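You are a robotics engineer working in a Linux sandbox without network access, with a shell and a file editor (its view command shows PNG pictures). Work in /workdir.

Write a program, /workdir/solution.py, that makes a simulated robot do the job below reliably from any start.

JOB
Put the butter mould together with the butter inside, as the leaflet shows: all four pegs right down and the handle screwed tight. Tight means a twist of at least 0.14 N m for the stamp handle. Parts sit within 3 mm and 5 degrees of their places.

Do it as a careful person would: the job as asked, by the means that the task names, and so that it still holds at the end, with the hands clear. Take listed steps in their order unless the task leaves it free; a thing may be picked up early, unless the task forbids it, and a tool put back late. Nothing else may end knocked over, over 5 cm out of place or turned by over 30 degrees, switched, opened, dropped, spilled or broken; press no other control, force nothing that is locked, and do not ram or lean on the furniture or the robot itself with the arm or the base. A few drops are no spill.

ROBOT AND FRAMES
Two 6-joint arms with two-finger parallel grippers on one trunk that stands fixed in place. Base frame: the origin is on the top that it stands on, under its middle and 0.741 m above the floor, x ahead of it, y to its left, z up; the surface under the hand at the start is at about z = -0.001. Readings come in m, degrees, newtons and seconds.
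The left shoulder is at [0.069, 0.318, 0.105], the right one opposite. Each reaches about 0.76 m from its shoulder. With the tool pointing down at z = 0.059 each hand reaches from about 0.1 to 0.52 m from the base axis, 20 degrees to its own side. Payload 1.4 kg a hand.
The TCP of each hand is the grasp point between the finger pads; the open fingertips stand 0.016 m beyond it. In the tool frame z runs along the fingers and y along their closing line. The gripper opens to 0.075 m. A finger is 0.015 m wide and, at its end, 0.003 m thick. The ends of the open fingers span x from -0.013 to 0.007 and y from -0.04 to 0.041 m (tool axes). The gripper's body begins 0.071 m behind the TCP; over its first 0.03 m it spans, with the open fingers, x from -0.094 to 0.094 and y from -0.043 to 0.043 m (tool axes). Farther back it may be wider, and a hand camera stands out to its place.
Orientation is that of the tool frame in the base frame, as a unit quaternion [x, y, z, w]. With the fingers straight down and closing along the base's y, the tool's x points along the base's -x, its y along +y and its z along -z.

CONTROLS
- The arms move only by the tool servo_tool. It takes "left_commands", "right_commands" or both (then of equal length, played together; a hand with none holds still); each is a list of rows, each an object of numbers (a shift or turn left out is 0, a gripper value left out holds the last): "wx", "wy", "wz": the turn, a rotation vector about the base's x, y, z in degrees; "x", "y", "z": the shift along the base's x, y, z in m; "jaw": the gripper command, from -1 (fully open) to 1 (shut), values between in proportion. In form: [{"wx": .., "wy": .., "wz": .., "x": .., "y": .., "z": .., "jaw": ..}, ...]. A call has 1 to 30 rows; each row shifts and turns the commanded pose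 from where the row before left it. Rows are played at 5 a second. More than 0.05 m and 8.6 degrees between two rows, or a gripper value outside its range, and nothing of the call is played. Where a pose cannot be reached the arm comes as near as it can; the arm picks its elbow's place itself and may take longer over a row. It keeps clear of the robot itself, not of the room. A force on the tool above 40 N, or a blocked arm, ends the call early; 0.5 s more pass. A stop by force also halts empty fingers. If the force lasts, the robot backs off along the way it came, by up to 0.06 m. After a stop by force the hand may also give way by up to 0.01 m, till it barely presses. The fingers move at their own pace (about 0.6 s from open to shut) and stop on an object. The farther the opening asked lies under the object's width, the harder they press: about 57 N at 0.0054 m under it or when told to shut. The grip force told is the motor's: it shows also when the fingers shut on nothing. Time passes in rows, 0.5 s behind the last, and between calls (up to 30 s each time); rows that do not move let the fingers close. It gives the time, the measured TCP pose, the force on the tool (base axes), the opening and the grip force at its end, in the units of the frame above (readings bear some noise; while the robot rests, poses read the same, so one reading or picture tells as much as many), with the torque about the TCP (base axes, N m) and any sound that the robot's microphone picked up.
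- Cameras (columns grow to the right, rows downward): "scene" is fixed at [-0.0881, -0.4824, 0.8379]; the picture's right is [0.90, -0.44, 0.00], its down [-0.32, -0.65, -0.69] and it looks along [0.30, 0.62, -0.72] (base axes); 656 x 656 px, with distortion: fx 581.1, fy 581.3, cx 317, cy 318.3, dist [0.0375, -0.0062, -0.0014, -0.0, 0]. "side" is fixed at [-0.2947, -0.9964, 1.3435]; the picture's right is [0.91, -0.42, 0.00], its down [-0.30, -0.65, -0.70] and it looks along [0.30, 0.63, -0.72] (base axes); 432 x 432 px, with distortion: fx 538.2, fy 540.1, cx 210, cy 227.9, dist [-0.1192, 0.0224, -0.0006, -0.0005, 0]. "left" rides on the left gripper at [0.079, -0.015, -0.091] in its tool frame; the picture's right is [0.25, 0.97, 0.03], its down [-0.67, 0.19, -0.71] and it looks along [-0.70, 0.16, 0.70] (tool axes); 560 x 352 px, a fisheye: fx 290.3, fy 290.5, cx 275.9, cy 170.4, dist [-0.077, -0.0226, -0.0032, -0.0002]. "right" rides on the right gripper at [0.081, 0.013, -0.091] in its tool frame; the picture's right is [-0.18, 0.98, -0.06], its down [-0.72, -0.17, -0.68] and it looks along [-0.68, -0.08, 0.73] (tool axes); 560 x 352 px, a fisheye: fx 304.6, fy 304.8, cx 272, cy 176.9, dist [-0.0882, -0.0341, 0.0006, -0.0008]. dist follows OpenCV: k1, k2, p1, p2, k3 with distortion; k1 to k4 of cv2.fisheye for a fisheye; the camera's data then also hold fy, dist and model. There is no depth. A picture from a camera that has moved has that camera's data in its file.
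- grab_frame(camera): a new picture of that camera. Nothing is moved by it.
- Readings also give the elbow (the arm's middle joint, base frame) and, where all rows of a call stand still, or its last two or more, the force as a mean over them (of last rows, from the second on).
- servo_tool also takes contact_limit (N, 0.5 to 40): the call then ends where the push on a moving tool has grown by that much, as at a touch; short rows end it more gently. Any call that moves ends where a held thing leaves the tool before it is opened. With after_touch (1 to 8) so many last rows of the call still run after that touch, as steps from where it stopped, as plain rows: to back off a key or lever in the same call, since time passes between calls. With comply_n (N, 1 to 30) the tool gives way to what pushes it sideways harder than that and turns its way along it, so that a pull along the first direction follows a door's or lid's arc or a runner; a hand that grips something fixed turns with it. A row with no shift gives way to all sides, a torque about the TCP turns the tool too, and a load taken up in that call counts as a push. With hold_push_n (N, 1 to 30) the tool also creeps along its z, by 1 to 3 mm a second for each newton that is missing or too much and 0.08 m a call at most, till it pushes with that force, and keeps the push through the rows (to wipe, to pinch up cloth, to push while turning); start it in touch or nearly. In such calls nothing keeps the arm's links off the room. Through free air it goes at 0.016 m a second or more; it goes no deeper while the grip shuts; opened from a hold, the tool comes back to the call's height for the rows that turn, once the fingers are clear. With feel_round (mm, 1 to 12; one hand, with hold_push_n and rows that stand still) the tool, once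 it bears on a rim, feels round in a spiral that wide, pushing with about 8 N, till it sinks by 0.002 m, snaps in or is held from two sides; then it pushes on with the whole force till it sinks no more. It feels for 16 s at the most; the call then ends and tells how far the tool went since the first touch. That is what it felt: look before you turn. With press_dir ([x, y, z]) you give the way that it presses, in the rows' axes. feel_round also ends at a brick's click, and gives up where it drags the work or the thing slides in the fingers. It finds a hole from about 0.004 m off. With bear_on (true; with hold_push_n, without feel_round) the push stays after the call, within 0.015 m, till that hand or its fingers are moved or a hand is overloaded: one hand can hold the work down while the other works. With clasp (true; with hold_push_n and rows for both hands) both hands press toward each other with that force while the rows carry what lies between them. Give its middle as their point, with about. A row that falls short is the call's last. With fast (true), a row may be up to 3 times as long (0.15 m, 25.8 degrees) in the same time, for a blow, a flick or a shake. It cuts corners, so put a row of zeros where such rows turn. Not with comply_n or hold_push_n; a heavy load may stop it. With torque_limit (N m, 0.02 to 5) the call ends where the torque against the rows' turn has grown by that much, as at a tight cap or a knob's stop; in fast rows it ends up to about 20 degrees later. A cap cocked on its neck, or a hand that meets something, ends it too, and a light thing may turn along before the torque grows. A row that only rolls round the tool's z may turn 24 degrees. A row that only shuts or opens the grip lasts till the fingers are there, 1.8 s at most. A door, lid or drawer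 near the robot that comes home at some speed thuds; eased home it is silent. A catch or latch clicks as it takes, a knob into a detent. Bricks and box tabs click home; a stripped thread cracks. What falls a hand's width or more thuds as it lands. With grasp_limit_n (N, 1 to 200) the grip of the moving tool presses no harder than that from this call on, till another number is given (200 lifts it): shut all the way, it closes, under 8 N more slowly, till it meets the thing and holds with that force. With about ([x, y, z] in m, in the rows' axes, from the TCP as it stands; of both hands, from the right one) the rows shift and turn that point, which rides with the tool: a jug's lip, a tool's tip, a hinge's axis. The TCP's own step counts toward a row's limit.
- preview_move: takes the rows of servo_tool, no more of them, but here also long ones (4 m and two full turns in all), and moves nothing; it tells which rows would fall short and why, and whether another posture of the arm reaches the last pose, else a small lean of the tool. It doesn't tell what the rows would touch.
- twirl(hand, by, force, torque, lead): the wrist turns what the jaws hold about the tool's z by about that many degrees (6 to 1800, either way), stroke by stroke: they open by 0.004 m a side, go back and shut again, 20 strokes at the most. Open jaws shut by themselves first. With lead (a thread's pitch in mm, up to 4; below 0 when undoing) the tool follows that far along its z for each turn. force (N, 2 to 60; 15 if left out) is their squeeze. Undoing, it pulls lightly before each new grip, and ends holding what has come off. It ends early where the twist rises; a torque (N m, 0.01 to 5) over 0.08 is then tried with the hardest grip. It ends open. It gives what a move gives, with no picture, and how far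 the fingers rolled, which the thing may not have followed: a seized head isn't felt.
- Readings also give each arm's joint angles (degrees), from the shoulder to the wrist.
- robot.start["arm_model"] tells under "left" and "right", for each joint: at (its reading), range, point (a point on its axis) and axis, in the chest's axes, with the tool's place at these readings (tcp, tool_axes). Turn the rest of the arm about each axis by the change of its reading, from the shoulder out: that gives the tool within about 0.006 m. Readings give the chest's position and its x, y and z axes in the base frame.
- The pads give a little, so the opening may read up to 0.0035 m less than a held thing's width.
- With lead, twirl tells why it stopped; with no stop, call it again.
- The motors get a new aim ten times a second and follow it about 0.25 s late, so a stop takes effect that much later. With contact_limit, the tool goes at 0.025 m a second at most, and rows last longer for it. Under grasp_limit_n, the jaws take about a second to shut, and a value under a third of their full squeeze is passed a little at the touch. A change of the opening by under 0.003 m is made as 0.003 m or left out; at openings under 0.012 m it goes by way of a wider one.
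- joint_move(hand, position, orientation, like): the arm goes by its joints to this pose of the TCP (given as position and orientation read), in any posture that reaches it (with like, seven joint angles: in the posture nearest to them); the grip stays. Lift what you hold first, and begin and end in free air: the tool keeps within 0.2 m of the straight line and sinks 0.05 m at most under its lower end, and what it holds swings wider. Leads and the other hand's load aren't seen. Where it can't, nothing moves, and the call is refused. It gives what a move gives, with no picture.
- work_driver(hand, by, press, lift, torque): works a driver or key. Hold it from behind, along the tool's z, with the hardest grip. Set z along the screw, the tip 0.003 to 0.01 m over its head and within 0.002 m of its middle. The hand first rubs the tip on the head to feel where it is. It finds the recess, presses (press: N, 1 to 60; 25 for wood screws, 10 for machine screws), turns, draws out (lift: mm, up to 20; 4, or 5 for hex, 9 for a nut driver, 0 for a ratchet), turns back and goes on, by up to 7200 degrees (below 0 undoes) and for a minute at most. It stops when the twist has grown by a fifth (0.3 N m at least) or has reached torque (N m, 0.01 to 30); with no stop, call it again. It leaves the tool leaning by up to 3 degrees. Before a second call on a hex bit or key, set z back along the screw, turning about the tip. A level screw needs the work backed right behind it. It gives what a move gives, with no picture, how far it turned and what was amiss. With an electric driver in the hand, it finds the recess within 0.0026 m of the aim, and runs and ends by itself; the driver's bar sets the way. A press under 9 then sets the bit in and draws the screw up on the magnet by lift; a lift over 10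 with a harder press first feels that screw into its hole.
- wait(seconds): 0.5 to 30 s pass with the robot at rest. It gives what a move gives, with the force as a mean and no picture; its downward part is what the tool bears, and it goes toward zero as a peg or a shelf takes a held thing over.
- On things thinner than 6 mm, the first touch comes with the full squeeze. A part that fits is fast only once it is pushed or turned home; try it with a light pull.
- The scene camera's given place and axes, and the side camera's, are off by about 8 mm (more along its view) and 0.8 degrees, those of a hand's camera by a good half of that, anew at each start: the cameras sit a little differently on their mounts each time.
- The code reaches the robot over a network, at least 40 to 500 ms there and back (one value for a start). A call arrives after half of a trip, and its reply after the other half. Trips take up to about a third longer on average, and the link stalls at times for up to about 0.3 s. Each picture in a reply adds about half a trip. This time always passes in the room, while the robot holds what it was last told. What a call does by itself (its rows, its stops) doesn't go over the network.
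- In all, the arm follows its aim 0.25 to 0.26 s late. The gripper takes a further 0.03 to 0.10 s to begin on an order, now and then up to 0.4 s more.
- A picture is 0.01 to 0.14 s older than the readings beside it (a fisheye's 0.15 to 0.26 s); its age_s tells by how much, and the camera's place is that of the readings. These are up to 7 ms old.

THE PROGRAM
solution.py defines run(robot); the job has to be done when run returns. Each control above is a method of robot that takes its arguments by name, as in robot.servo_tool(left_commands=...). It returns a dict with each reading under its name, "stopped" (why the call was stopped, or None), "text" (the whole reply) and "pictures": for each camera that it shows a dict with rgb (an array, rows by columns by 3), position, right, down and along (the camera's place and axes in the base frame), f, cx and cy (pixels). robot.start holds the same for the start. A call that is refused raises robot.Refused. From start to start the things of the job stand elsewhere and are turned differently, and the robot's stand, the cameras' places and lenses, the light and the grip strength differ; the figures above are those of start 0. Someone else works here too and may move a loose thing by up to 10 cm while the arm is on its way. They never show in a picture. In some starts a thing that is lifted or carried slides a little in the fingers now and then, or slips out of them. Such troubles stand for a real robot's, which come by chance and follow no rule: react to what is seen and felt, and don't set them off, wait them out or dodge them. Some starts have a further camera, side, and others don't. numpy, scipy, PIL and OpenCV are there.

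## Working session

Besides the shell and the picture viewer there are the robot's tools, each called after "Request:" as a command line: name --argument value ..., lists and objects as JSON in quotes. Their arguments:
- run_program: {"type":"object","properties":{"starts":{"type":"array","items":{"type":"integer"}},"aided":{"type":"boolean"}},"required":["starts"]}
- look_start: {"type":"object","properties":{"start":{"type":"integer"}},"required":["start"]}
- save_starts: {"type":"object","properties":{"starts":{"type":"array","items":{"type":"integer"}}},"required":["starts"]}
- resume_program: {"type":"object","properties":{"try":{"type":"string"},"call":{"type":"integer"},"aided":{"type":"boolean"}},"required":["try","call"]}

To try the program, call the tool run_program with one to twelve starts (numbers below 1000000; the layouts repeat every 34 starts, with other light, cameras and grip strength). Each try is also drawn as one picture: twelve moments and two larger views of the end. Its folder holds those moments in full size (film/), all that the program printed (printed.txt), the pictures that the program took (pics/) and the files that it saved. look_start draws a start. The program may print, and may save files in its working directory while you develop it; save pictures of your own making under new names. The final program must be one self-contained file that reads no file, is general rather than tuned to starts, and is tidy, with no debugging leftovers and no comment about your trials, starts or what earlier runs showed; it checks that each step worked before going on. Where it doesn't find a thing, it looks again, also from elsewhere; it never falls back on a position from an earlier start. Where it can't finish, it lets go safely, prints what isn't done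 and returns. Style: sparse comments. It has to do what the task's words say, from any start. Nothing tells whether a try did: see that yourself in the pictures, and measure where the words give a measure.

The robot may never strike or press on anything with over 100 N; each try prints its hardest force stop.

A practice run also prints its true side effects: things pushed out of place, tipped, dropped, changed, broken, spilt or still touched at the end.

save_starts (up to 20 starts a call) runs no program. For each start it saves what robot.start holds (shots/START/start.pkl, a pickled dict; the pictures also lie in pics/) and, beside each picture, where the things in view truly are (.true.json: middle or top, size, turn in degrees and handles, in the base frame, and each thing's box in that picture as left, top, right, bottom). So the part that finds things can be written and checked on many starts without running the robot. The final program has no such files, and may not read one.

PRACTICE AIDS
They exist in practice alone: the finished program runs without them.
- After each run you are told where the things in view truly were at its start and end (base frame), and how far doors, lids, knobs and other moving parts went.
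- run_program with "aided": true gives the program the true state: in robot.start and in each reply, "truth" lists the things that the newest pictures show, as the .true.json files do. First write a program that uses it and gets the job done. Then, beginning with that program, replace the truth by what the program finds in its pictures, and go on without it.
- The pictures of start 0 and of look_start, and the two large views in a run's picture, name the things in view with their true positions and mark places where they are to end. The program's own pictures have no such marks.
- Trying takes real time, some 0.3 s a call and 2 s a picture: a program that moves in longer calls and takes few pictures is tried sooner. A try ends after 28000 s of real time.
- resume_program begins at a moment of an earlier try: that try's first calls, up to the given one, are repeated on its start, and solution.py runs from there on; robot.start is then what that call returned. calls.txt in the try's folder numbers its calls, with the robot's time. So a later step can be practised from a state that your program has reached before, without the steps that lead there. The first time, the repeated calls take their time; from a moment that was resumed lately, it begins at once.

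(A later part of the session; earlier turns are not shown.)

View /workdir/pics/m.png

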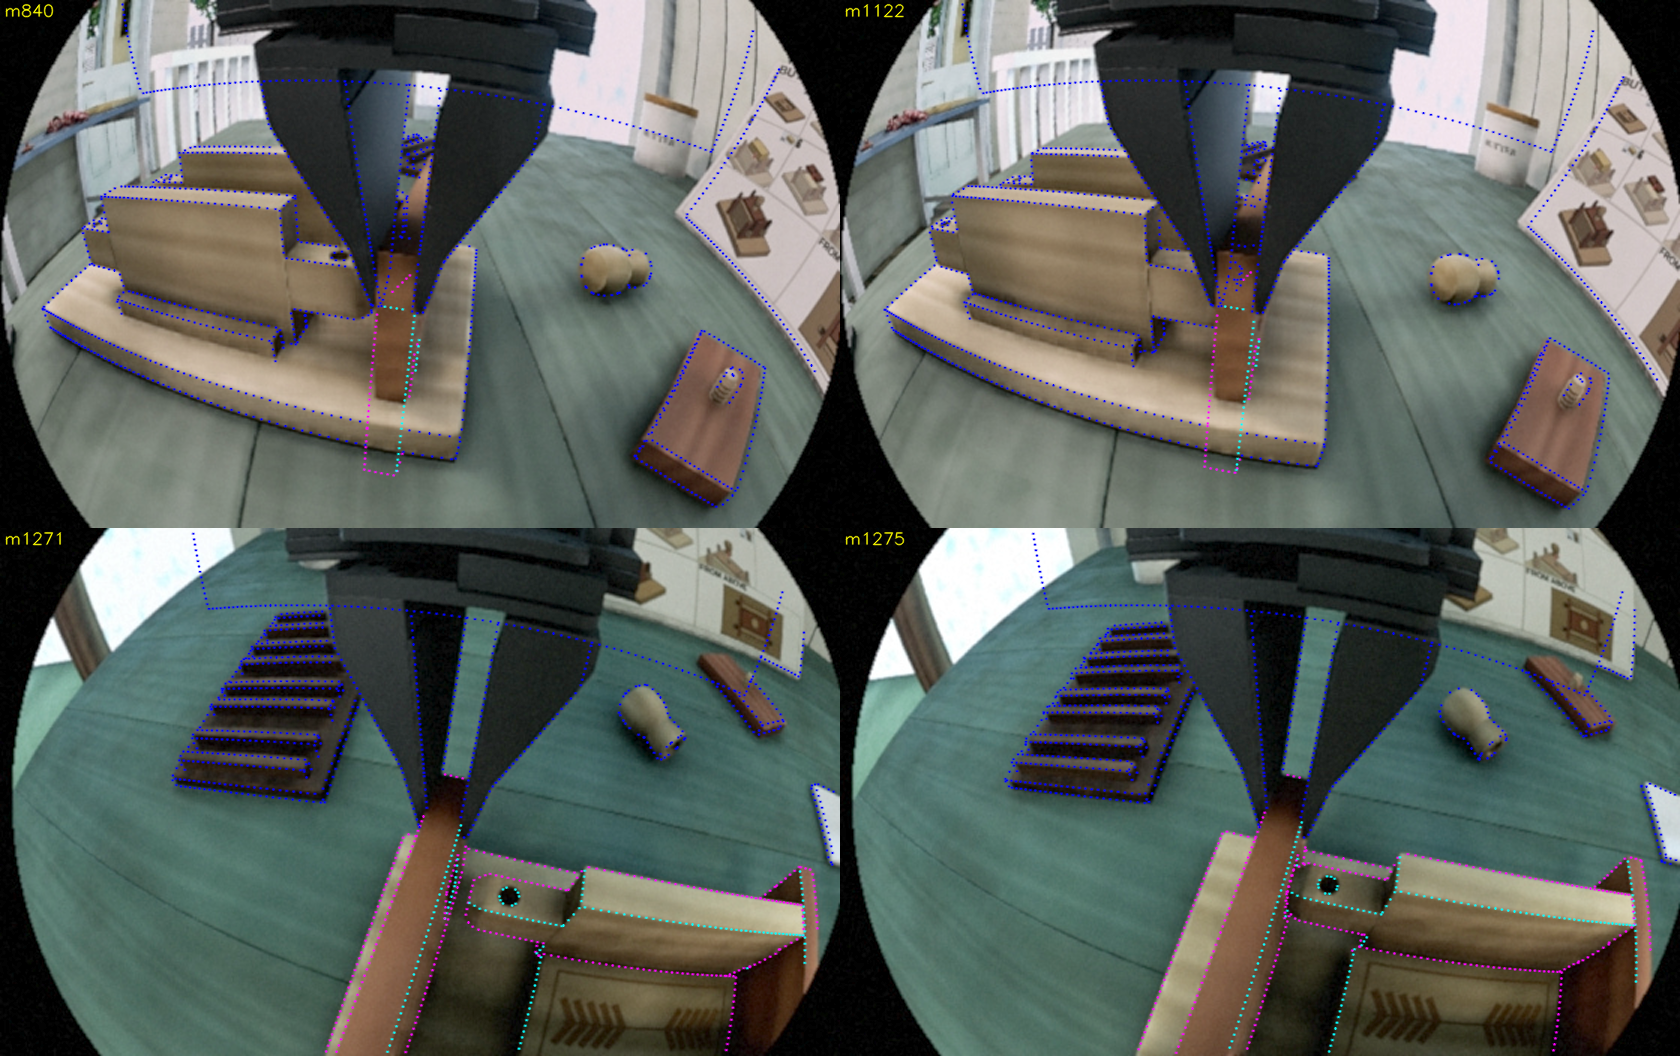

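```bash
cd /workdir && ls && wc -c src/*.py && cat src/m_job.py | head -c 29000
```

```text
R0.pkl
R1.pkl
a.txt
b.txt
build.py
cal.pkl
col.pkl
d0.txt
d1.txt
dev.py
drops.pkl
drops.py
dry.py
dryall.sh
dv.sh
e1.py
e19.py
e2.py
e20.py
e21.py
e22.py
e23.py
e24.py
e25.py
e26.py
e27.py
e28.py
e29.py
e3.py
e30.py
ed.py
edit1.py
edit2.py
edit3.py
edit4.py
edit5.py
edit6.py
edit7.py
edit8.py
edit9.py
final_026.py
hist.py
kin0.py
lay.py
look.py
mont.py
mv.py
par.pkl
pics
pk.py
runs
shots
show.py
sm.sh
solution.py
src
src_015
src_016
src_018
src_019
src_022
src_025
src_027
src_029
src_030
start0
sum.sh
t1.py
t10.py
t11.py
t12.py
t13.py
t14.py
t14b.py
t15.py
t15b.py
t16.py
t17.py
t18.py
t19.py
t2.py
t20.py
t21.py
t22.py
t23.py
t24.py
t25.py
t26.py
t27.py
t28.py
t29.py
t3.py
t30.py
t31.py
t32.py
t33.py
t34.py
t35.py
t36.py
t37.py
t38.py
t39.py
t4.py
t40.py
t41.py
t42.py
t43.py
t44.py
t45.py
t46.py
t47.py
t48.py
t49.py
t5.py
t50.py
t51.py
t52.py
t53.py
t54.py
t55.py
t56.py
t57.py
t58.py
t59.py
t6.py
t60.py
t61.py
t62.py
t63.py
t64.py
t65.py
t66.py
t67.py
t68.py
t69.py
t7.py
t70.py
t71.py
t72.py
t73.py
t74.py
t75.py
t76.py
t77.py
t78.py
t8.py
t9.py
tr.py
tr2.py
why.py
x10.py
x11.py
x12.py
x13.py
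x14.py
  7882 src/a_geom.py
  3327 src/b_shapes.py
  5172 src/c_fit.py
  2814 src/d_kin.py
 16738 src/e_arm.py
 11340 src/g_scene.py
  7325 src/h_search.py
 20981 src/i_survey.py
 15515 src/k_plan.py
  2838 src/kin.py
 25759 src/m_job.py
  7027 src/z_dev.py
126718 total


# ---------------------------------------------------------------- the job

PARTS = 2 * PLATES + 4 * ("peg",) + ("butter", "stamp", "handle")
PITCH, THREAD = 1.75, 2160  # the stud takes six turns
PECKS = 7  # tries at a rim with one grasp
STRIDE = 6  # degrees between the poses of a stroke
TIGHT = 0.25  # N m beyond the running torque


class Job(Planner):
    def __init__(self, robot):
        super().__init__(robot)
        self.seats, self.tight, self.nudged = [], False, False

    def pick(self, arm, part, grasp):
        """Grips a part. Tells whether it did, which it does not where the part has moved."""
        width = HANDLING[part.kind].width(grasp)

        def tool(up=0.0):
            return lifted(part.world() @ grasp, up)

        def stays(wide, limit):
            before = part.centre()
            match = self.look(arm, part.root(), wide)
            log("part %.2f/%d" % (match.support(part), match.nodes[part].count), error(part))  #DEV
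            if match.support(part) < 0.3:
                part.rest(None, part.world())
                raise Lost(part)
            return norm(part.centre() - before) < limit

        def room(opening, *heights):
            return self.clearance(arm, arm.reach(np.array([tool(up) for up in heights])), opening, [part]).min()

        def roomiest():
            return max(np.minimum(width + np.array([26, 18, 12, 8]), 75), key=lambda w: min(room(w, 4, 15, above), (w - width) / 2))

        self.make_way(arm)
        part.origin = part.world()
        above = ((apply(part.world(), part.shape.points) - tool()[:3, 3]) @ upward(tool())).max() + 28
        if room(arm.width, above, above + 20) < 12:
            arm.open(roomiest())
        self.travel(arm, arm.reach(tool(above + 20)))
        if not stays(True, 15):
            return False
        arm.line(tool(above))
        if not stays(False, 6):
            return False
        goal, opening = tool(), roomiest()
        arm.open(opening)
        if arm.line(goal):
            arm.settle(goal, (1.2, 0.7, 1.2, 1, 1.5, 1), PAD, goal[:3, :3], 5)
        miss = offset(arm.world(), goal)
        if norm(miss) > 9 or part.kind == "butter" and abs(miss[3::2]).max() > 2.5 + self.daring / 2:
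            self.withdraw(arm)
            raise Lost(part.root())
        if part.kind == "butter":
            arm.grip_softly(min(width, HANDLING["butter"].size))
        else:
            arm.grip()
        log("gripped %.1f" % arm.width, arm.reply[arm.hand + "_grasp_force"], offset(arm.world(), goal))  #DEV
        if not 0.72 * width - 1 < arm.width < width + 4.5:
            arm.open(max(opening, arm.width + 8))
            self.withdraw(arm)
            raise Lost(part.root())
        spread = IN_HAND * (0.6 if part.kind == "peg" else 1)
        part.rest(arm, twist(offset(arm.world(), goal) * (1, 0, 1, 0, 1, 0)) @ inv(grasp), spread)
        arm.held, arm.load = part, HANDLING[part.kind].weight
        return True

    @staticmethod
    def withdraw(arm):
        arm.line(lifted(arm.world(), 42), 5)
        arm.open()

    def fetch(self, seat):
        """Takes up a seat's part, by a grasp that brings it there or to a stopover."""
        part, place, seated = seat.part, seat, seat.entered()
        cost, grasp, arm = self.direct(part, part.world(), seat)
        if cost > 16 and part.root().kind == "peg holder" and from_feet(part.centre()) < 125 and not self.nudged:
            return self.nudge(part.root(), part)
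        if cost > 10 or seated:
            choices = {a: self.grasps(a, part, part.world()) for a in self.tuned}
            other = (np.inf, None, None, None) if seated else self.stopover(part, choices, seat)
            if other[0] < 1.5 * cost - (6 if seat.fall else 14):
                cost, grasp, arm, place = other
            elif seated or not np.isfinite(cost):
                options = [(c, g, a, seat if seated else None) for a in choices for g, c in zip(*choices[a])]
                cost, grasp, arm, place = min(options, key=first, default=other)
        if not np.isfinite(cost):
            self.daring += 4
            raise Trouble(f"no hand can take the {seat.kind}")
        log("PLAN", part.kind, arm.hand, "tilt %.0f cost %.1f" % (np.arctan2(-grasp[2, 0], -grasp[2, 2]) / RAD, cost), "direct" if place is seat else place and place.T[:3, 3])  #DEV
        if self.pick(arm, part, grasp):
            seat.via, seat.blocked = place, []
            if not seated:
                arm.line(pose(Z * (HANDLING[part.kind].draw + 15)) @ arm.world(), 4, False)

    def nudge(self, tray, part):
        """Slides a tray by a little, since a part in it stands too close to the robot for the hands."""
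        def room(shift):
            corners = apply(tray.T, tray.shape.outposts) + shift
            free = np.minimum(self.distance(corners, self.family(tray), table=False), STAND.distance(corners))
            return from_feet(part.centre() + shift) + 5 * min(free.min() - 4, 0)

        shift = max(ring(36, 0), key=room)
        place = Seat(tray.kind, None, pose(shift) @ tray.T, part=tray)
        options = [(c, g, a) for a in self.tuned for g, c in zip(*self.grasps(a, tray, tray.T))]
        _, grasp, arm = min(options, key=first, default=(0, None, None))
        log("NUDGE", shift, _, arm and arm.hand)  #DEV
        self.nudged = not arm or self.pick(arm, tray, grasp)
        if arm and arm.held:
            arm.line(pose(shift + 2 * Z) @ arm.world(), 4, False)
            self.release(arm, place, 62)

    def hand_over(self, giver, seat):
        """A part that cannot be set upright is held out to the other hand, or else laid down as it hangs."""
        part, taker = giver.held, self.other(giver)
        posture, grasp = self.meeting(giver, seat)
        if grasp is None:
            self.abandon(giver)
        log("MEET", posture, inv(giver.held.T)[:3, 3], grasp[:3, 3])  #DEV
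        self.park(taker)
        self.travel(giver, posture)
        giver.relax()
        self.look(giver, None)
        hold = giver, part.T, part.spread
        part.rest(None, part.world())
        for _ in range(4):
            with contextlib.suppress(Trouble):
                if self.pick(taker, part, grasp):
                    break
        else:
            part.rest(*hold)
            self.park(taker)
            self.abandon(giver)
        seat.via, seat.blocked = seat, []
        giver.let_go()
        giver.open()
        giver.line(giver.world() @ pose(-Z * 45))
        self.park(giver)

    def feel_board(self, arm, seat):
        """Sets the held part down on the board for a moment, since the pictures tell its height too roughly."""
        for _ in range(2):
            arm.step(arm.dip(seat.part.T[:3, 3], max(seat.miss()[2] + 3.5, 1)))
        arm.relax()
        self.look(arm, seat.root)
        lowest = apply(seat.part.world(), seat.part.shape.points)[:, 2].min() - seat.T[2, 3]
        seat.bias[2] = np.clip(lowest, -1.5, 3.5) + 1
        log("felt", lowest.round(1), seat.miss(), error(seat.part, seat))  #DEV

    def approach(self, arm, seat):
        """Brings the held part up to its seat. Tells whether it did, which it does not where the seat has moved."""
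        def before(aside):
            return seat.tool(seat.way * (seat.rim + 7) + aside * seat.outward)

        hover = before(12)
        top = max([apply(t.world(), t.shape.points)[:, 2].max() for t in self.family(seat.root)], default=0)
        self.make_way(arm)
        self.travel(arm, arm.reach(pose(Z * max(top + 20 - apply(hover, arm.cargo())[:, 2].min(), 20)) @ hover))
        self.look(arm, seat.root, True)
        if norm(offset(hover, before(12))[:3]) > 5:
            return False
        arm.line(pose(3 * (1 - seat.way[2]) * Z) @ before(3))
        return True

    def enter(self, arm, seat):
        """Brings the held part a little way into its seat. Tells whether it is in."""
        part, way = seat.part, seat.way
        if way[2]:
            self.look(arm, seat.root)
        else:
            self.feel_board(arm, seat)
        dips, drift = part.kind not in PLATES, np.zeros(3)
        for _ in range(PECKS):
            trial = seat.likeliest()
            for last in (False, True):
                tip, start = part.T[:3, 3], seat.tool(way * (seat.rim + 3) + trial)
                if dips:
                    start = arm.place(arm.solve(seat.tool(way * (seat.rim - 0.5) + trial - drift)) + arm.dip(tip, -3.5))
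                arm.settle(start, np.multiply(seat.aim, 1 if last else 2), tip, seat.frame()[:3, :3], 8 if last else 3)
                if not last:
                    self.look(arm, seat.root)
                log("settled", seat.miss(), trial if last else error(part, seat))  #DEV
            for _ in range(2):
                if dips:
                    arm.step(arm.dip(tip, seat.out() - seat.rim + (10 if seat.fall else 6)))
                else:
                    arm.push(seat.tool(way * (seat.rim - 6) + trial), 12, 1 if way[2] else 4)
                if seat.entered() or seat.out() > seat.rim - 1:
                    break
            strayed = seat.aside() - trial
            drift = (drift + 0.5 * strayed * (abs(strayed) > 0.5)).clip(-1.5, 1.5)
            self.look(arm, seat.root)
            log("pecked", seat.miss(), strayed, arm.reply[arm.hand + "_force"], error(part, seat))  #DEV
            snagged = seat.snagged()
            if seat.entered() and not snagged:
                return True
            seat.blocked = [] if snagged else seat.blocked + [trial + strayed, seat.aside()]
            seat.back_out(13 if snagged else 5)
            if snagged:
                return False
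        raise Trouble(f"the {part.kind} does not go into its place")

    def put(self, arm, seat):
        """Takes the held part to its seat and lets go."""
        part, way = seat.part, seat.way
        opening = max(HANDLING[part.kind].size, arm.width) + 9
        if not (seat.base and seat.entered()):
            if not self.approach(arm, seat) or seat.base and not self.enter(arm, seat):
                return
        if seat.fall:
            heights = np.arange(22, seat.fall + 6, 2)
            room = self.clearance(arm, arm.solve(np.array([seat.tool(Z * h) for h in heights])), opening)
            part.rest(arm, part.T, IN_HAND * (0.08, 0.08, 0.08, 0.08, 1, 0.08))  # the walls hide too much of it
            ahead = 1.2 * np.sign(seat.sight()[0])  # it lands a little nearer than it looks
            if not self.hover(arm, seat, X * ahead + Z * heights[np.minimum(room, 3).argmax()]):
                part.rest(arm, part.T, 2 * IN_HAND)
                return seat.back_out(13)
        elif way[2]:
            for pull in (0, 2, 4, 6):
                if pull:
                    arm.line(seat.tool(seat.outward * pull + Z * (seat.out() + 2)), 3, False)
                arm.push(seat.tool(seat.outward * pull - seat.beyond * way), 9, 1 + (pull > 0))
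                log("pushed", seat.miss())  #DEV
                if seat.out() < 2.5 or not seat.outward.any():
                    break
        else:
            seat.bias[1] += seat.aside()[1] - seat.aside()[1].clip(-0.6, 0.6)  # or it would drag a side along
            arm.push(seat.tool(-0.2 * Z - seat.beyond * way, 0.8 * np.cross(Z, way)), 8, 4)
            log("pushed", seat.miss())  #DEV
        self.release(arm, seat, opening)

    def hover(self, arm, seat, shift):
        """Centres the held part over its seat. Tells whether it hangs free."""
        arm.line(seat.tool(shift), 3, False)
        for _ in range(4):
            self.look(arm, seat.root, not seat.fall)
            log("hover", seat.miss(), error(seat.part, seat))  #DEV
            if seat.snagged():
                return False
            before = arm.q
            arm.settle(seat.tool(shift), seat.aim, apply(seat.part.T, 15 * Z), seat.frame()[:3, :3], 5)
            if abs(arm.q - before).max() < 0.5:
                break
        log("hovered", seat.miss())  #DEV
        return True

    def release(self, arm, seat, opening):
        part, way = seat.part, seat.way
        sinks = seat.fall or way[2] and seat.entered() and part.kind != "peg"
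        arm.relax()
        out = 0 if sinks else seat.out()
        felt = pose((seat.aside() + seat.bias) * (1, 1, 0) + way * out * (out > 1.5)) @ seat.T
        arm.let_go()
        part.rest(seat.base, pose(way * out * (out > 5)) @ seat.T, seat.spread)
        part.T = felt
        arm.open(opening)
        self.withdraw(arm)
        if seat.base:
            self.inspect(seat, arm)

    def inspect(self, seat, arm=None):
        """Notes whether the part is seen to sit right. If not, it gets a second and a third look from elsewhere."""
        part, spread = seat.part, np.maximum(seat.spread, (1.5, 1.5, 1.5, 1.5, 1.5, 0))
        supports = []
        for again in (not arm, True, True):
            if again:
                arm = self.face(part.centre(), 200) or arm or self.tuned[0]
            match = self.look(arm, self.board, True, {part: spread})
            if part.kind in PLATES or seat.out() > 3:
                self.refit(match, part, seat.drifts() if part.kind in PLATES else [seat.T], spread, 0.72, 0.12)
            supports.append(match.support(part))
            seen = np.mean(supports) > (0.62 if seat.fall else 0.56)
            seat.filled = seen and (abs(seat.miss()) < seat.allowed).all()
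            log("RESULT", part.kind, seat.filled, "%.2f/%d" % (match.support(part), match.nodes[part].count), seat.miss(), error(part, seat))  #DEV
            if seat.filled:
                return
        if not seen:
            part.rest(None, part.world())
            self.seek(part)

    def deliver(self, arm, seat):
        """Takes the held part to where it is bound, or to a place on the table if its grasp does not serve."""
        def turned(place):
            return self.carry(arm, part, *hold, place)[2]

        part, hold = arm.held, (inv(arm.held.T)[None], np.zeros(1))
        if seat.via and turned(seat.via) is None or len(seat.blocked) >= 2 * PECKS and part.kind != "peg":
            seat.via = self.stopover(part, {arm: hold}, seat)[3]
        if seat.via:
            part.rest(arm, part.T @ inv(turned(seat.via)), part.spread)
            self.put(arm, seat.via)
        else:
            self.hand_over(arm, seat)

    def fill(self, seat):
        """Takes the next step toward filling a seat. Tells whether it is filled."""
        arm = next((a for a in self.arms if a.held), None)
        checkpoint(self, "held" if arm else seat.kind)  #DEV
        if seat.kind == "end piece":
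            seat.rim = FITS[seat.kind][0] + max(side.miss()[:3] @ seat.way for side in self.seats[:2])
        if not arm:
            if not seat.filled:
                self.fetch(seat)
        elif seat.entered():
            self.put(arm, seat)
        elif arm.blind > 1:
            self.abandon(arm)
        else:
            self.deliver(arm, seat)
        return seat.filled

    def insist(self, step, seat):
        """Repeats a step until it has worked, finding again what gets lost on the way."""
        lost, troubles = None, []
        for _ in range(20):
            try:
                if lost and lost is seat.part and norm(seat.miss()[:2]) < 25:
                    lost.rest(seat.base, seat.T, seat.spread)
                    self.inspect(seat)
                elif lost:
                    if isinstance(seat.part.parent, Arm) and seat.entered():
                        seat.back_out(13)
                    self.seek(lost)
                lost = None
                if step(seat):
                    return
            except Lost as trouble:
                lost = None if isinstance(trouble.thing.parent, Arm) else trouble.thing
                log("LOST", trouble.thing.kind)  #DEV
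            except Trouble as trouble:
                log("TROUBLE", trouble)  #DEV
                troubles.append(trouble)
                if len(troubles) == 4:
                    raise
        raise Trouble(f"the {seat.kind} does not stay in its place")

    def arc(self, handle, stroke, lead=0.0):
        """Tool poses round the handle's ball, over the middle of the mould."""
        height = handle.world()[2, 3] + 33
        return np.array([pose(apply(self.board.T, Z * (height - lead * k * STRIDE / 360))) @ grasp
                         for k, grasp in enumerate(stroke)])

    def come_to(self, handle):
        """Puts open fingers round the handle. Gives the arm and the grasps through which it can turn."""
        options = []
        for arm, tilt in itertools.product(self.tuned, (0, -4, -8, -14)):
            ahead = self.board.centre() - FOOT[arm.hand]
            grasps = [turn(Z * (heading(ahead) + a)) @ turn(Y * tilt) @ pose(6 * Z, DOWN) for a in range(102, -103, -STRIDE)]
            able = self.strains(arm, handle, self.arc(handle, grasps), [0 * Z, -10 * Z], 48) < 2
            for good, run in itertools.groupby(zip(grasps, able), lambda item: item[1]):
                stroke = [grasp for grasp, _ in run]
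                if good and len(stroke) > 5:
                    options.append((len(stroke) - norm(ahead) / 30 + tilt / 3, arm, stroke))
        if not options:
            raise Trouble("no hand can turn the handle")
        _, arm, stroke = max(options, key=first)
        middle = [stroke[len(stroke) // 2]]
        log("STROKE", arm.hand, len(stroke), round(angle(-Z, stroke[0][:3, 2])))  #DEV
        self.make_way(arm)
        self.travel(arm, arm.reach(pose(Z * 45) @ self.arc(handle, middle)[0]))
        self.look(arm, self.board, True)
        arm.open(48)
        arm.line(self.arc(handle, middle)[0])
        return arm, stroke

    def take_handle(self, arm, handle, grasp, force):
        if self.look(arm, self.board, True).support(handle) < 0.4:
            raise Trouble("the handle is off its stud")
        arm.settle(self.arc(handle, [grasp])[0], (1, 1, 1.5, 1.5, 1.5, 5), tries=4)
        arm.grip(force)
        if abs(arm.width - 32.5) > 4:
            arm.open(48)
            raise Trouble("the handle is not between the fingers")

    def screw(self, seat):
        """Turns the handle down in strokes, the last ones slowly, until it is tight."""
        handle, rolled, running = seat.part, 0, [0.07]
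        handle.spread = (0.5, 0.5, 5, 1, 1, 0)
        arm, stroke = self.come_to(handle)
        span = STRIDE * (len(stroke) - 1)
        for _ in range(2 * THREAD // span):
            now = abs(arm.solve(self.arc(handle, stroke))[:, 5] - arm.q[5]).argmin()
            arm.follow(arm.reach(self.arc(handle, stroke[now::-1])), 35)
            force, pace = (40, 9) if rolled + span > THREAD - 100 or seat.out() < -7.5 else (18, 35)
            self.take_handle(arm, handle, stroke[0], force)
            turning = arm.follow(arm.reach(self.arc(handle, stroke, PITCH)), pace, False, torque_limit=0.12)
            rolled += span
            log("stroke", pace, turning, arm.torque, seat.out().round(1), seat.base.T[:3, 3], error(handle))  #DEV
            if turning and arm.torque < np.median(running) + 0.12:
                running.append(arm.torque)
            elif self.tighten(arm, np.median(running) + TIGHT) and seat.out() < -5:
                arm.relax()
                arm.open(48)
                self.withdraw(arm)
                return True
            arm.open(48)
        raise Trouble("the handle does not get tight")

    @staticmethod
    def tighten(arm, torque):
        """Leads the last joint ever farther while the others keep the hand over the stud. Tells whether it held."""
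        start, urge = arm.world(), np.zeros(6)
        for _ in range(16):
            if arm.torque > torque:
                return True
            rolled = offset(start, arm.world())[5]
            arm.follow([arm.solve(start @ turn(Z * (rolled + 1)))], 6, False, urge)
            urge[5] -= 0.5 * (offset(start, arm.world())[5] < rolled + 0.8 and urge[5] > -3)
            log("tighten", arm.torque, offset(start, arm.world()), urge[5])  #DEV
        return False

    def straighten(self, seat):
        """Tightening leaves the stamp askew. It is lifted by the handle and set down in the middle."""
        stamp, handle = seat.part, self.seats[-1].part
        self.inspect(seat)
        for _ in range(4):
            arm, stroke = self.come_to(handle)
            self.take_handle(arm, handle, stroke[len(stroke) // 2], 40)
            T = inv(arm.world()) @ stamp.world()
            stamp.rest(arm, pose(-Y * T[1, 3]) @ T, 1.5 * IN_HAND)
            arm.held, arm.load = stamp, HANDLING["stamp"].weight
            with contextlib.suppress(Lost):
                self.hover(arm, seat, 3 * Z)
                arm.step(arm.dip(stamp.T[:3, 3], seat.out()))
            self.release(arm, seat, 48)
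            self.inspect(seat)
            if seat.filled and norm(seat.miss()[:2]) < 1.5 and abs(seat.miss()[5]) < 2.8:
                break
        return True

    def review(self, count):
        """How far each part is off its place, by some views of the mould."""
        misses = []
        for _ in range(count):
            arm = self.face(self.board.centre() + Z * 45, 215) or self.tuned[0]
            match = self.look(arm, self.board, True, {s.part: (0.5, 0.5, 2, 1, 1, 0) for s in self.seats[4:8]})
            for seat in self.seats[:4] * (len(self.seats) <= 4):
                self.refit(match, seat.part, seat.drifts(), seat.spread, 0.72, 0.15)
            misses.append([seat.miss() for seat in self.seats])
            log("CREEP", np.array(misses[-1])[:4, 0], *[error(s.part, s)[5:].split("]")[0].split()[:2] for s in self.seats[:4]])  #DEV
        return np.median(misses, 0)

    def close_up(self, _):
        """The frame creeps in its play. Where it stands out, the end piece is pushed home again."""
        count, limit = (3, 1.9) if self.tight else (1, 2.4)
        misses = self.review(count)
        for beyond in (1.5, 1.5, 3, 3):
            proud, k = max((max(misses[[0, 1, k], :3] @ self.seats[k].way), k) for k in range(2, min(len(misses), 4)))
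            if proud < limit:
                break
            end = self.seats[k]
            end.filled, end.beyond, end.bias = False, beyond, 0.6 * Z
            with contextlib.suppress(Trouble):
                self.insist(self.fill, end)
            misses = self.review(count)
        for seat, miss in zip(self.seats[:8], misses):
            seat.filled = norm(miss[:3]) < 3 and norm(miss[3:5]) < 5
        return True

    def assemble(self, *seats):
        """Fills some seats of one kind."""
        for k, seat in enumerate(seats):
            if resumed(self, seat):  #DEV
                continue  #DEV
            if len(self.seats) in (3, 4, 8) and not seat.part:
                self.insist(self.close_up, self.seats[2])
            seat.part, self.daring = seat.part or self.allot(seats[k:]), 0
            self.seats.append(seat)
            self.insist(self.fill, seat)
        return seats

    def work(self):
        """The leaflet's steps in their order."""
        self.survey()
        board = self.board
        sides = self.assemble(*[Seat("long side", board, pose((0, s * 36.7, 20))) for s in SIGNS])
        ends = self.assemble(*[Seat("end piece", board, flat(s * 61, 0, 20, 90), s * X) for s in SIGNS])
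        self.assemble(*[Seat("peg", side.part, pose((s * 75.6, 0, 14))) for s in SIGNS for side in sides])
        self.assemble(Seat("butter", board, pose(Z * 30)))
        stamp, = self.assemble(Seat("stamp", board, pose(Z * 74)))
        handle, = self.assemble(Seat("handle", stamp.part, pose(Z * 26.5)))
        checkpoint(self, "screw")  #DEV
        self.insist(self.screw, handle)
        self.tight = True
        self.insist(self.straighten, stamp)
        self.insist(self.close_up, ends[0])

    def stand_back(self):
        """Sets down what is still held and takes the hands clear."""
        for arm in sorted(self.arms, key=lambda a: not a.held):
            with contextlib.suppress(Trouble, self.robot.Refused):
                if arm.held and not any(seat.part is arm.held and seat.entered() for seat in self.seats):
                    self.set_aside(arm)
            with contextlib.suppress(Trouble, self.robot.Refused):
                self.unhand(arm)
                self.park(arm)

    def unhand(self, arm):
        arm.let_go()
        if arm.width < 70:
            arm.open(arm.width + 9)
            self.withdraw(arm)

    def set_aside(self, arm):
        """Lowers the held part, as it hangs, on to a free spot of the table."""
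        for spot in self.free_spots(arm.held):
            tool = flat(*spot, heading(spot - FOOT[arm.hand]) - arm.q[0]) @ pose(R=arm.world()[:3, :3])
            tool[2, 3] = 1 - apply(tool, arm.cargo())[:, 2].min()
            if np.isfinite(self.strains(arm, arm.held, tool[None], [0 * Z, 20 * Z], arm.width + 9)[0]):
                self.travel(arm, arm.reach(pose(Z * 40) @ tool))
                arm.line(tool)
                return

    def abandon(self, arm):
        part = arm.held
        self.set_aside(arm)
        self.unhand(arm)
        raise Lost(part)

    def undone(self):
        missing = list(PARTS)
        for seat in self.seats:
            if seat.filled:
                missing.remove(seat.kind)
        return [f"{kind} not in its place" for kind in missing] + ["handle not tight"] * (not self.tight)


def run(robot):
    job = Job(robot)
    try:
        job.work()
    except (Trouble, robot.Refused) as trouble:
        print(f"Giving up: {trouble}.")
        log(traceback.format_exc())  #DEV
    job.stand_back()
    print(f"Not done: {', '.join(job.undone())}." if job.undone() else "The mould is together and the handle is tight.")
```

```bash
cd /workdir && cat src/m_job.py | tail -c +29001
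```

```text
(no output)
```

```bash
cd /workdir && cat src/k_plan.py
```

```text
# ---------------------------------------------------------------- choosing a hand and a grasp

ASKEW = 100  # the cost of a grasp that is only good for moving a part to a better place


def holds(points, tilts, skews=(0,), cost=0, swing=0):
    """Grasps at points of a part, the better points first, tilted about the closing line and skewed across it."""
    return [(pose(point, rot(X * skew) @ rot(Z * swing)), tilt, cost + rank / 2 + (point[0] / 45) ** 4 + abs(skew) / 3)
            for rank, point in enumerate(points) for skew in skews for tilt in tilts]


class Handling:
    """How a kind of part is taken. Grasps are tool poses in the part's frame; turns leave the part as it is."""

    def __init__(self, kind, size, weight, draw, options, symmetry=180, tilt=(0, 20), flip=None):
        self.kind, self.size, self.weight, self.draw, self.symmetry = kind, size, weight, draw, symmetry
        flips = [pose()] + ([pose(Z * flip, rot(X * 180))] if flip else [])
        self.turns = np.array([F @ turn(Z * a) for F in flips for a in range(0, 360, symmetry)])
        grasps, costs = [], []
        for turned, (T, lean, cost) in itertools.product(self.turns, options):
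            end_on = np.exp(-((lean + 42) / 16) ** 2) * (symmetry < 180)  # the camera looks along a round part
            grasps.append(turned @ T @ pose(R=rot(Y * lean) @ DOWN) @ pose(-PAD))
            costs.append(cost + ((lean - tilt[0]) / tilt[1]) ** 2 + 8 * end_on)
        self.grasps, self.costs = np.array(grasps), np.array(costs)
        self.widths = np.resize([self.width(grasp) for grasp in grasps[:len(options)]], len(grasps))

    def width(self, grasp):
        """The opening at which the fingers meet the part."""
        between = np.mgrid[-4:5:4, -36.5:37, -4:5:4].reshape(3, -1).T
        return 2 * abs(between[SHAPES[self.kind].distance(apply(grasp, PAD + between)) < 0, 1]).max() + 1


EDGEWISE = (holds([(x, -4.5, 32) for x in (35, 10, 47, -25)], (0, 15, 30), [90], ASKEW)
            + holds([(x, -7, 32) for x in (35, 10, 47, -25)], (0, -20, -40), [90], ASKEW + 2))
BY_TENON = holds([(72, -3, 32), (78, -5, 32)], range(-40, 61, 20), [90], ASKEW + 6)
BY_MORTISES = holds([(0, -5, z) for z in (31, 33)], (0, -15, 15), [90], ASKEW + 14, 90)
BY_STUD = [hold for swing in range(0, 180, 30) for hold in holds([(0, 0, 26.5)], range(-50, 31, 10), swing=swing)]
BY_FLANKS = holds([(x, 0, z) for z in (4, 0) for x in (-25, 25)], (130, 140, 150, 180), cost=ASKEW)
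CROSSWISE = [hold for x, tilts in ((4, (90, 110, 130)), (-4, [-90]), (-6.3, (-110, -130)))
             for hold in holds([(x, 0, z) for z in (50, 38, 63)], tilts, cost=ASKEW)]
HANDLING = {how.kind: how for how in (
    Handling("long side", 14, 0.8, 16, holds([(-18, 0, 44), (5, 0, 44), (30, 0, 44), (-44, 0, 48), (-66, 0, 36)],
                                             range(-60, 41, 10)) + EDGEWISE + BY_TENON, flip=64),
    Handling("end piece", 12, 0.55, 16, holds([(-8, 0, 47), (-16, 0, 50), (4, 0, 48), (56, 0, 50), (-56, 0, 52)],
                                              range(-60, 31, 10)) + EDGEWISE + BY_MORTISES, flip=64),
    Handling("peg", 14, 0.05, 34, holds([(0, 0, 60)], range(-60, 41, 10)) + holds([(6.3, 0, 57)], (50, 60), cost=3)
             + holds([(-2.5, 0, 55)], (-50, -60, -68), cost=3) + CROSSWISE, 30, tilt=(-2, 16)),
    Handling("peg holder", 50, 2, 4, holds([(x, 0, 26) for x in (0, -46, 46)], range(-30, 31, 10))),
    Handling("butter", 52, 2.2, 10, holds([(0, 0, 35)], range(-50, 31, 10))
             + holds([(0, 0, 27)], range(-50, 31, 10), (-10, 10, -20, 20), ASKEW)
             + holds([(12, -6, 22)], (0, 20, 40), [90], ASKEW), tilt=(-10, 9), flip=44),
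    Handling("stamp", 12, 0.6, 10, BY_STUD + BY_FLANKS, tilt=(0, 17)),
    Handling("handle", 34, 0.2, 10, holds([(0, 0, 36)], range(-135, 136, 5))
             + holds([(0, 0, 36)], range(-135, 136, 5), (-25, 25, -45, 45), ASKEW), 30, tilt=(0, 45)))}

# For each kind: how far out it meets the rim, how well it is aimed, how it may lie once seated, and how it has to.
FITS = {
    "long side": (11.5, (0.9, 0.5, 1.2, 1.5, 1, 0.4), (3, 0.7, 0.1, 0.3, 0.1, 0.6), (6, 2.5, 2, 3, 2, 2.5)),
    "end piece": (34, (1.5, 0.8, 0.5, 0.6, 1.5, 0.7), (3, 0.8, 0.1, 0.1, 0.3, 1.5), (2.5, 2.5, 2, 2, 3, 3)),
    "peg": (30, (0.5, 0.5, 1, 1.2, 1.2, 10), (0.5, 0.5, 0.2, 1, 1, 0), (2.5, 2.5, 2, 5, 5, 180)),
    "butter": (54, (0.6, 0.5, 2, 1, 1.2, 1), (1.5, 1.5, 0.2, 0.2, 0.2, 1.5), (6, 6, 4, 6, 5, 6)),
    "stamp": (10, (0.5, 0.6, 1.2, 1.5, 1.2, 0.5), (1.5, 1.5, 0.2, 0.3, 0.3, 2), (3.5, 3.5, 2.5, 4, 3, 4.5)),
    "handle": (5.5, (0.5, 0.5, 1, 1.5, 1.5, 10), (0.5, 0.5, 0.5, 1, 1, 0), (2.5, 2.5, 3, 6, 6, 180)),
    "table": (0, (4, 4, 2, 2, 2, 6), None, None),
}
LOWEST_EYE = {"end piece": 115, "handle": 80}  # from lower down the camera does not show the fit
AIMS = np.mgrid[-4.5:4.6:0.25, -3:3.1:0.25].reshape(2, -1).T  # along and across the line of sight


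class Seat:
    """A place for a kind of part on a base, or on the table. The part comes from the side that way points to."""

    def __init__(self, kind, base, T, way=Z, part=None):
        self.kind, self.base, self.T, self.way, self.part = kind, base, T, way, part
        self.rim, self.aim, self.spread, self.allowed = FITS[kind if base else "table"]
        self.root, self.via, self.filled = base and base.root(), self, False
        self.bias = np.zeros(3)  # what touch has shown the pictures to be off by
        self.beyond = 2.5 if way[2] else 3.5  # how far past the seat a push is aimed
        self.outward = X * np.sign(T[0, 3]) * (kind == "peg" and base is not None)  # away from the end piece
        self.blocked = []  # where the part has met the rim
        self.fall = 40 if base and kind == "butter" else 0  # the fingers do not fit in beside the butter

    def frame(self):
        return self.base.world() if self.base else pose()

    def tool(self, shift, lean=0 * Z):
        return self.frame() @ pose(self.T[:3, 3] + self.bias + shift, rot(lean) @ self.T[:3, :3]) @ inv(self.part.T)

    def miss(self):
        T = inv(self.frame()) @ self.part.world()
        return np.r_[T[:3, 3] - self.T[:3, 3], rotvec(T[:3, :3] @ self.T[:3, :3].T)]

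    def out(self):
        return self.miss()[:3] @ self.way

    def aside(self):
        return self.miss()[:3] - self.way * self.out() - self.bias

    def entered(self):
        upright, twisted = norm(self.miss()[3:5]) < 12, HANDLING[self.kind].symmetry == 180 and abs(self.miss()[5]) > 20
        return -8 < self.out() < max(self.rim - 3, 3.3) and norm(self.aside()) < 7 and upright and not twisted

    def back_out(self, gap):
        self.part.parent.line(self.tool(self.way * (self.rim + gap)), 3, False)

    def sight(self):
        """From the hand's camera to the part that the hand holds."""
        arm = self.part.parent
        return (self.part.world() - arm.world() @ arm.mount)[:3, 3] @ self.frame()[:3, :3]

    def likeliest(self):
        """The best aim that is left. The pictures are least sure along the line of sight."""
        across, scale = unit(np.cross(self.way, self.sight())), 0.4 if self.fall else 1
        aims = scale * AIMS @ (np.cross(across, self.way), across)
        odds = np.exp(-0.5 * norm(AIMS / (2.1, 1.2)) ** 2) * (aims[:, 2] > -0.5)
        for spot in self.blocked:
            odds *= 1 - 0.7 * np.exp(-(norm(aims - spot) / 1.5 / scale) ** 4)
        return aims[odds.argmax()]

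    def drifts(self):
        """The poses to which a side or an end piece may have slid."""
        if self.kind == "long side":
            return [pose(X * shift) @ self.T for shift in range(-24, 25, 6)]
        return [pose(self.way * shift) @ self.T @ turn(Z * yaw) for shift in range(0, 31, 6) for yaw in (0, -6, 6)]

    def snagged(self):
        """The butter tips in the fingers where an end of it meets the rim. The aim then shifts away from that end."""
        tipped = np.sign(self.miss()[4]) if self.fall and abs(self.miss()[4]) > 6 else 0
        self.bias[0] = np.clip(self.bias[0] + 1.8 * tipped, -3.6, 3.6)
        return tipped != 0


def from_feet(points):
    """How far points are from the feet of the arms and of the pole."""
    return np.min([norm((points - foot)[..., :2]) for foot in (Z, *FOOT.values())], 0)


def edgewise(grasp):
    return abs(grasp[..., 2, 1]) > 0.9


class Planner(Lookout):
    def __init__(self, robot):
        super().__init__(robot)
        self.daring = 0  # how much of its margin round things the hand gives up

    def strains(self, arm, part, tools, shifts, opening, beside=None):
        """The cost of each tool pose, moved through these shifts; infinite where it cannot be done."""
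        cost, most = np.zeros(len(tools)), min(1 + self.daring / 2, 4) if part.kind == "butter" else 4
        postures = [arm.solve(pose(shift) @ tools) for shift in shifts]
        for q in postures:
            spare = arm.spare(q)
            lean = (0.5 - spare[:, 3]).clip(0, most)  # leaning the tool a little relieves the wrist
            spare = (spare + np.outer(lean, np.eye(6)[3])) / (6, 6, 6, 3, 10, 6)
            strain = ((2 - spare).clip(0) ** 2).sum(1) / 2 + (q[:, 4] / 45) ** 2 + 4 * lean
            cost += np.where(spare.min(1) > 0.15, strain, np.inf)
        beside = self.other(arm).parking if beside is None else beside
        for q, margin in zip(postures + [None], (0, 0, 10)):
            able = np.isfinite(cost)
            if able.any():
                q = q[able] if not margin else arm.reach(lifted(tools[able], 60))
                room = self.clearance(arm, q, opening, [part], beside=beside) - margin + self.daring
                cramped = (1 - arm.own_room(q, *arm.balls(q, opening)) / 25).clip(0) ** 2 * 8
                cost[able] += np.where(room > 0, (1 - room / 6).clip(0) ** 2 * 4 + cramped, np.inf)
        return cost / len(shifts)

    def grasps(self, arm, part, at, beside=None):
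        """The different grasps by which an arm can take a part from a pose, and their costs."""
        how = HANDLING[part.kind]
        tools, openings = at @ how.grasps, how.widths + 8
        usable = (abs(tools[:, 2, 1]) < (0.88 if how.symmetry == 180 else 0.35)) & (tools[:, 2, 2] < -0.3)
        cost = np.full(len(tools), np.inf)
        for opening in np.unique(openings[usable]):
            chosen = usable & (openings == opening)
            cost[chosen] = self.strains(arm, part, tools[chosen], [0 * Z, how.draw * Z], opening, beside)
        alike = (cost + how.costs).reshape(len(how.turns), -1)
        best = (alike.argmin(0) * alike.shape[1] + np.arange(alike.shape[1]))[np.isfinite(alike.min(0))]
        return how.grasps[best], alike.ravel()[best]

    def carry(self, arm, part, grasps, costs, seat):
        """The cheapest way for one arm to bring a part to a seat: cost, grasp, the part's turn."""
        how, frame = HANDLING[part.kind], seat.frame()
        if not len(grasps):
            return np.inf, None, None
        tools = (frame @ seat.T @ how.turns[:, None] @ grasps).reshape(-1, 4, 4)
        shifts = np.outer((seat.fall, seat.rim + 4), frame[:3, :3] @ seat.way)
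        cost = self.strains(arm, part, tools, shifts, how.size + 6)
        if seat.outward.any():  # a peg has to pass over the end piece
            q = arm.solve(pose(Z * 56) @ tools)
            cost -= arm.spare(q)[:, 3].clip(None, 0) * np.where(q[:, 1] < -20, 1.2, 0.3)
        if seat.base:
            cost[(tools @ arm.mount)[:, 2, 3] < LOWEST_EYE.get(part.kind, 0)] = np.inf
        cost = cost.reshape(len(how.turns), -1) + np.where(edgewise(grasps), np.inf, costs * (1 if seat.base else 0.3))
        if not np.isfinite(cost.min()):
            return np.inf, None, None
        turned, grasp = np.unravel_index(cost.argmin(), cost.shape)
        far = norm(FOOT[arm.hand] - tools[0, :3, 3])
        unsteady = far / 300 + (max(far - 380, 0) / 40) ** 2 * (seat.fall > 0)
        return cost.min() + unsteady, grasps[grasp], how.turns[turned]

    def direct(self, part, at, seat):
        """The cheapest way for either arm to bring a part from a pose to a seat: cost, grasp, arm."""
        options = [(*self.carry(arm, part, *self.grasps(arm, part, at), seat)[:2], arm) for arm in self.tuned]
        cost, grasp, arm = min(options, key=first)
        return cost if cost < ASKEW else np.inf, grasp, arm

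    def allot(self, seats):
        """Shares out the loose parts among seats of a kind so that none is hard to do. Gives the first seat's."""
        parts = [t for t in self.things if t.kind == seats[0].kind and t.root() is not self.board]
        if len(parts) == 1:
            return parts[0]
        costs = np.array([[min(self.direct(part, part.world(), seat)[0], 50) for part in parts] for seat in seats])
        return parts[linear_sum_assignment(costs ** 2)[1][0]]

    def free_spots(self, part, count=8):
        spots = np.mgrid[140:500:30, -330:331:30, 0:1].reshape(3, -1).T.astype(float)
        room = self.distance(spots + Z * 10, [part], table=False) - part.shape.radius
        room = np.minimum(room, from_feet(spots) - 170)
        merit = np.where(room > 8, np.minimum(room, 60) - norm(spots - (300, 0, 0)) / 8, -np.inf)
        for _ in range(count):
            if np.isfinite(merit.max()):
                yield spots[merit.argmax()]
                merit[norm(spots - spots[merit.argmax()]) < 85] = -np.inf

    def stopover(self, part, choices, seat):
        """The best place on the table for changing the grasp, given each arm's grasps: cost, grasp, arm, place."""
        best = np.inf, None, None, None
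        for spot, rest in itertools.product(self.free_spots(part), RESTS[part.kind]):
            for yaw in range(0, HANDLING[part.kind].symmetry if rest[2, 2] > 0.9 else 360, 30):
                place = Seat(part.kind, None, flat(*spot, yaw) @ rest, part=part)
                cost, grasp, arm = min(((*self.carry(arm, part, *hold, place)[:2], arm) for arm, hold in choices.items()),
                                       key=first)
                if cost < best[0]:
                    cost += min(1.5 * self.direct(part, place.T, seat)[0], 60 + norm(spot - (300, 0, 0)) / 10)
                if cost < best[0]:
                    best = cost, grasp, arm, place
        return best

    def meeting(self, giver, seat):
        """The best posture in which to hold out a part to the other hand, and that hand's grasp."""
        part, taker, best = giver.held, self.other(giver), (np.inf, None, None)
        turns = attitudes(itertools.product((0, -35, 35, 180, -145, 145), (0, -30, 30, -65, 65), range(0, 360, 30)))
        places = np.array([pose((x, y, 210), R) @ pose(-part.shape.centre) for R in turns for x in (230, 330) for y in (-90, 0, 90)])
        postures = giver.solve(places @ inv(part.T))
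        for k in np.flatnonzero(giver.spare(postures).min(1) > 8) if taker in self.tuned else ():
            effort = (postures[k, 4] / 45) ** 2 + 3 * abs(places[k, 2, 0])
            if effort < best[0] and self.clearance(giver, postures[[k]], 75, load=giver.cargo(), beside=taker.parking) > 35:
                grasps, costs = self.grasps(taker, part, places[k], postures[k])
                costs = costs + effort
                if costs.min(initial=ASKEW) < min(best[0], ASKEW):
                    onward = self.carry(taker, part, grasps, costs, seat)[:2], (costs.min() + 25, grasps[costs.argmin()])
                    best = min([best] + [(*option, postures[k]) for option in onward], key=first)
        return best[2], best[1]
```

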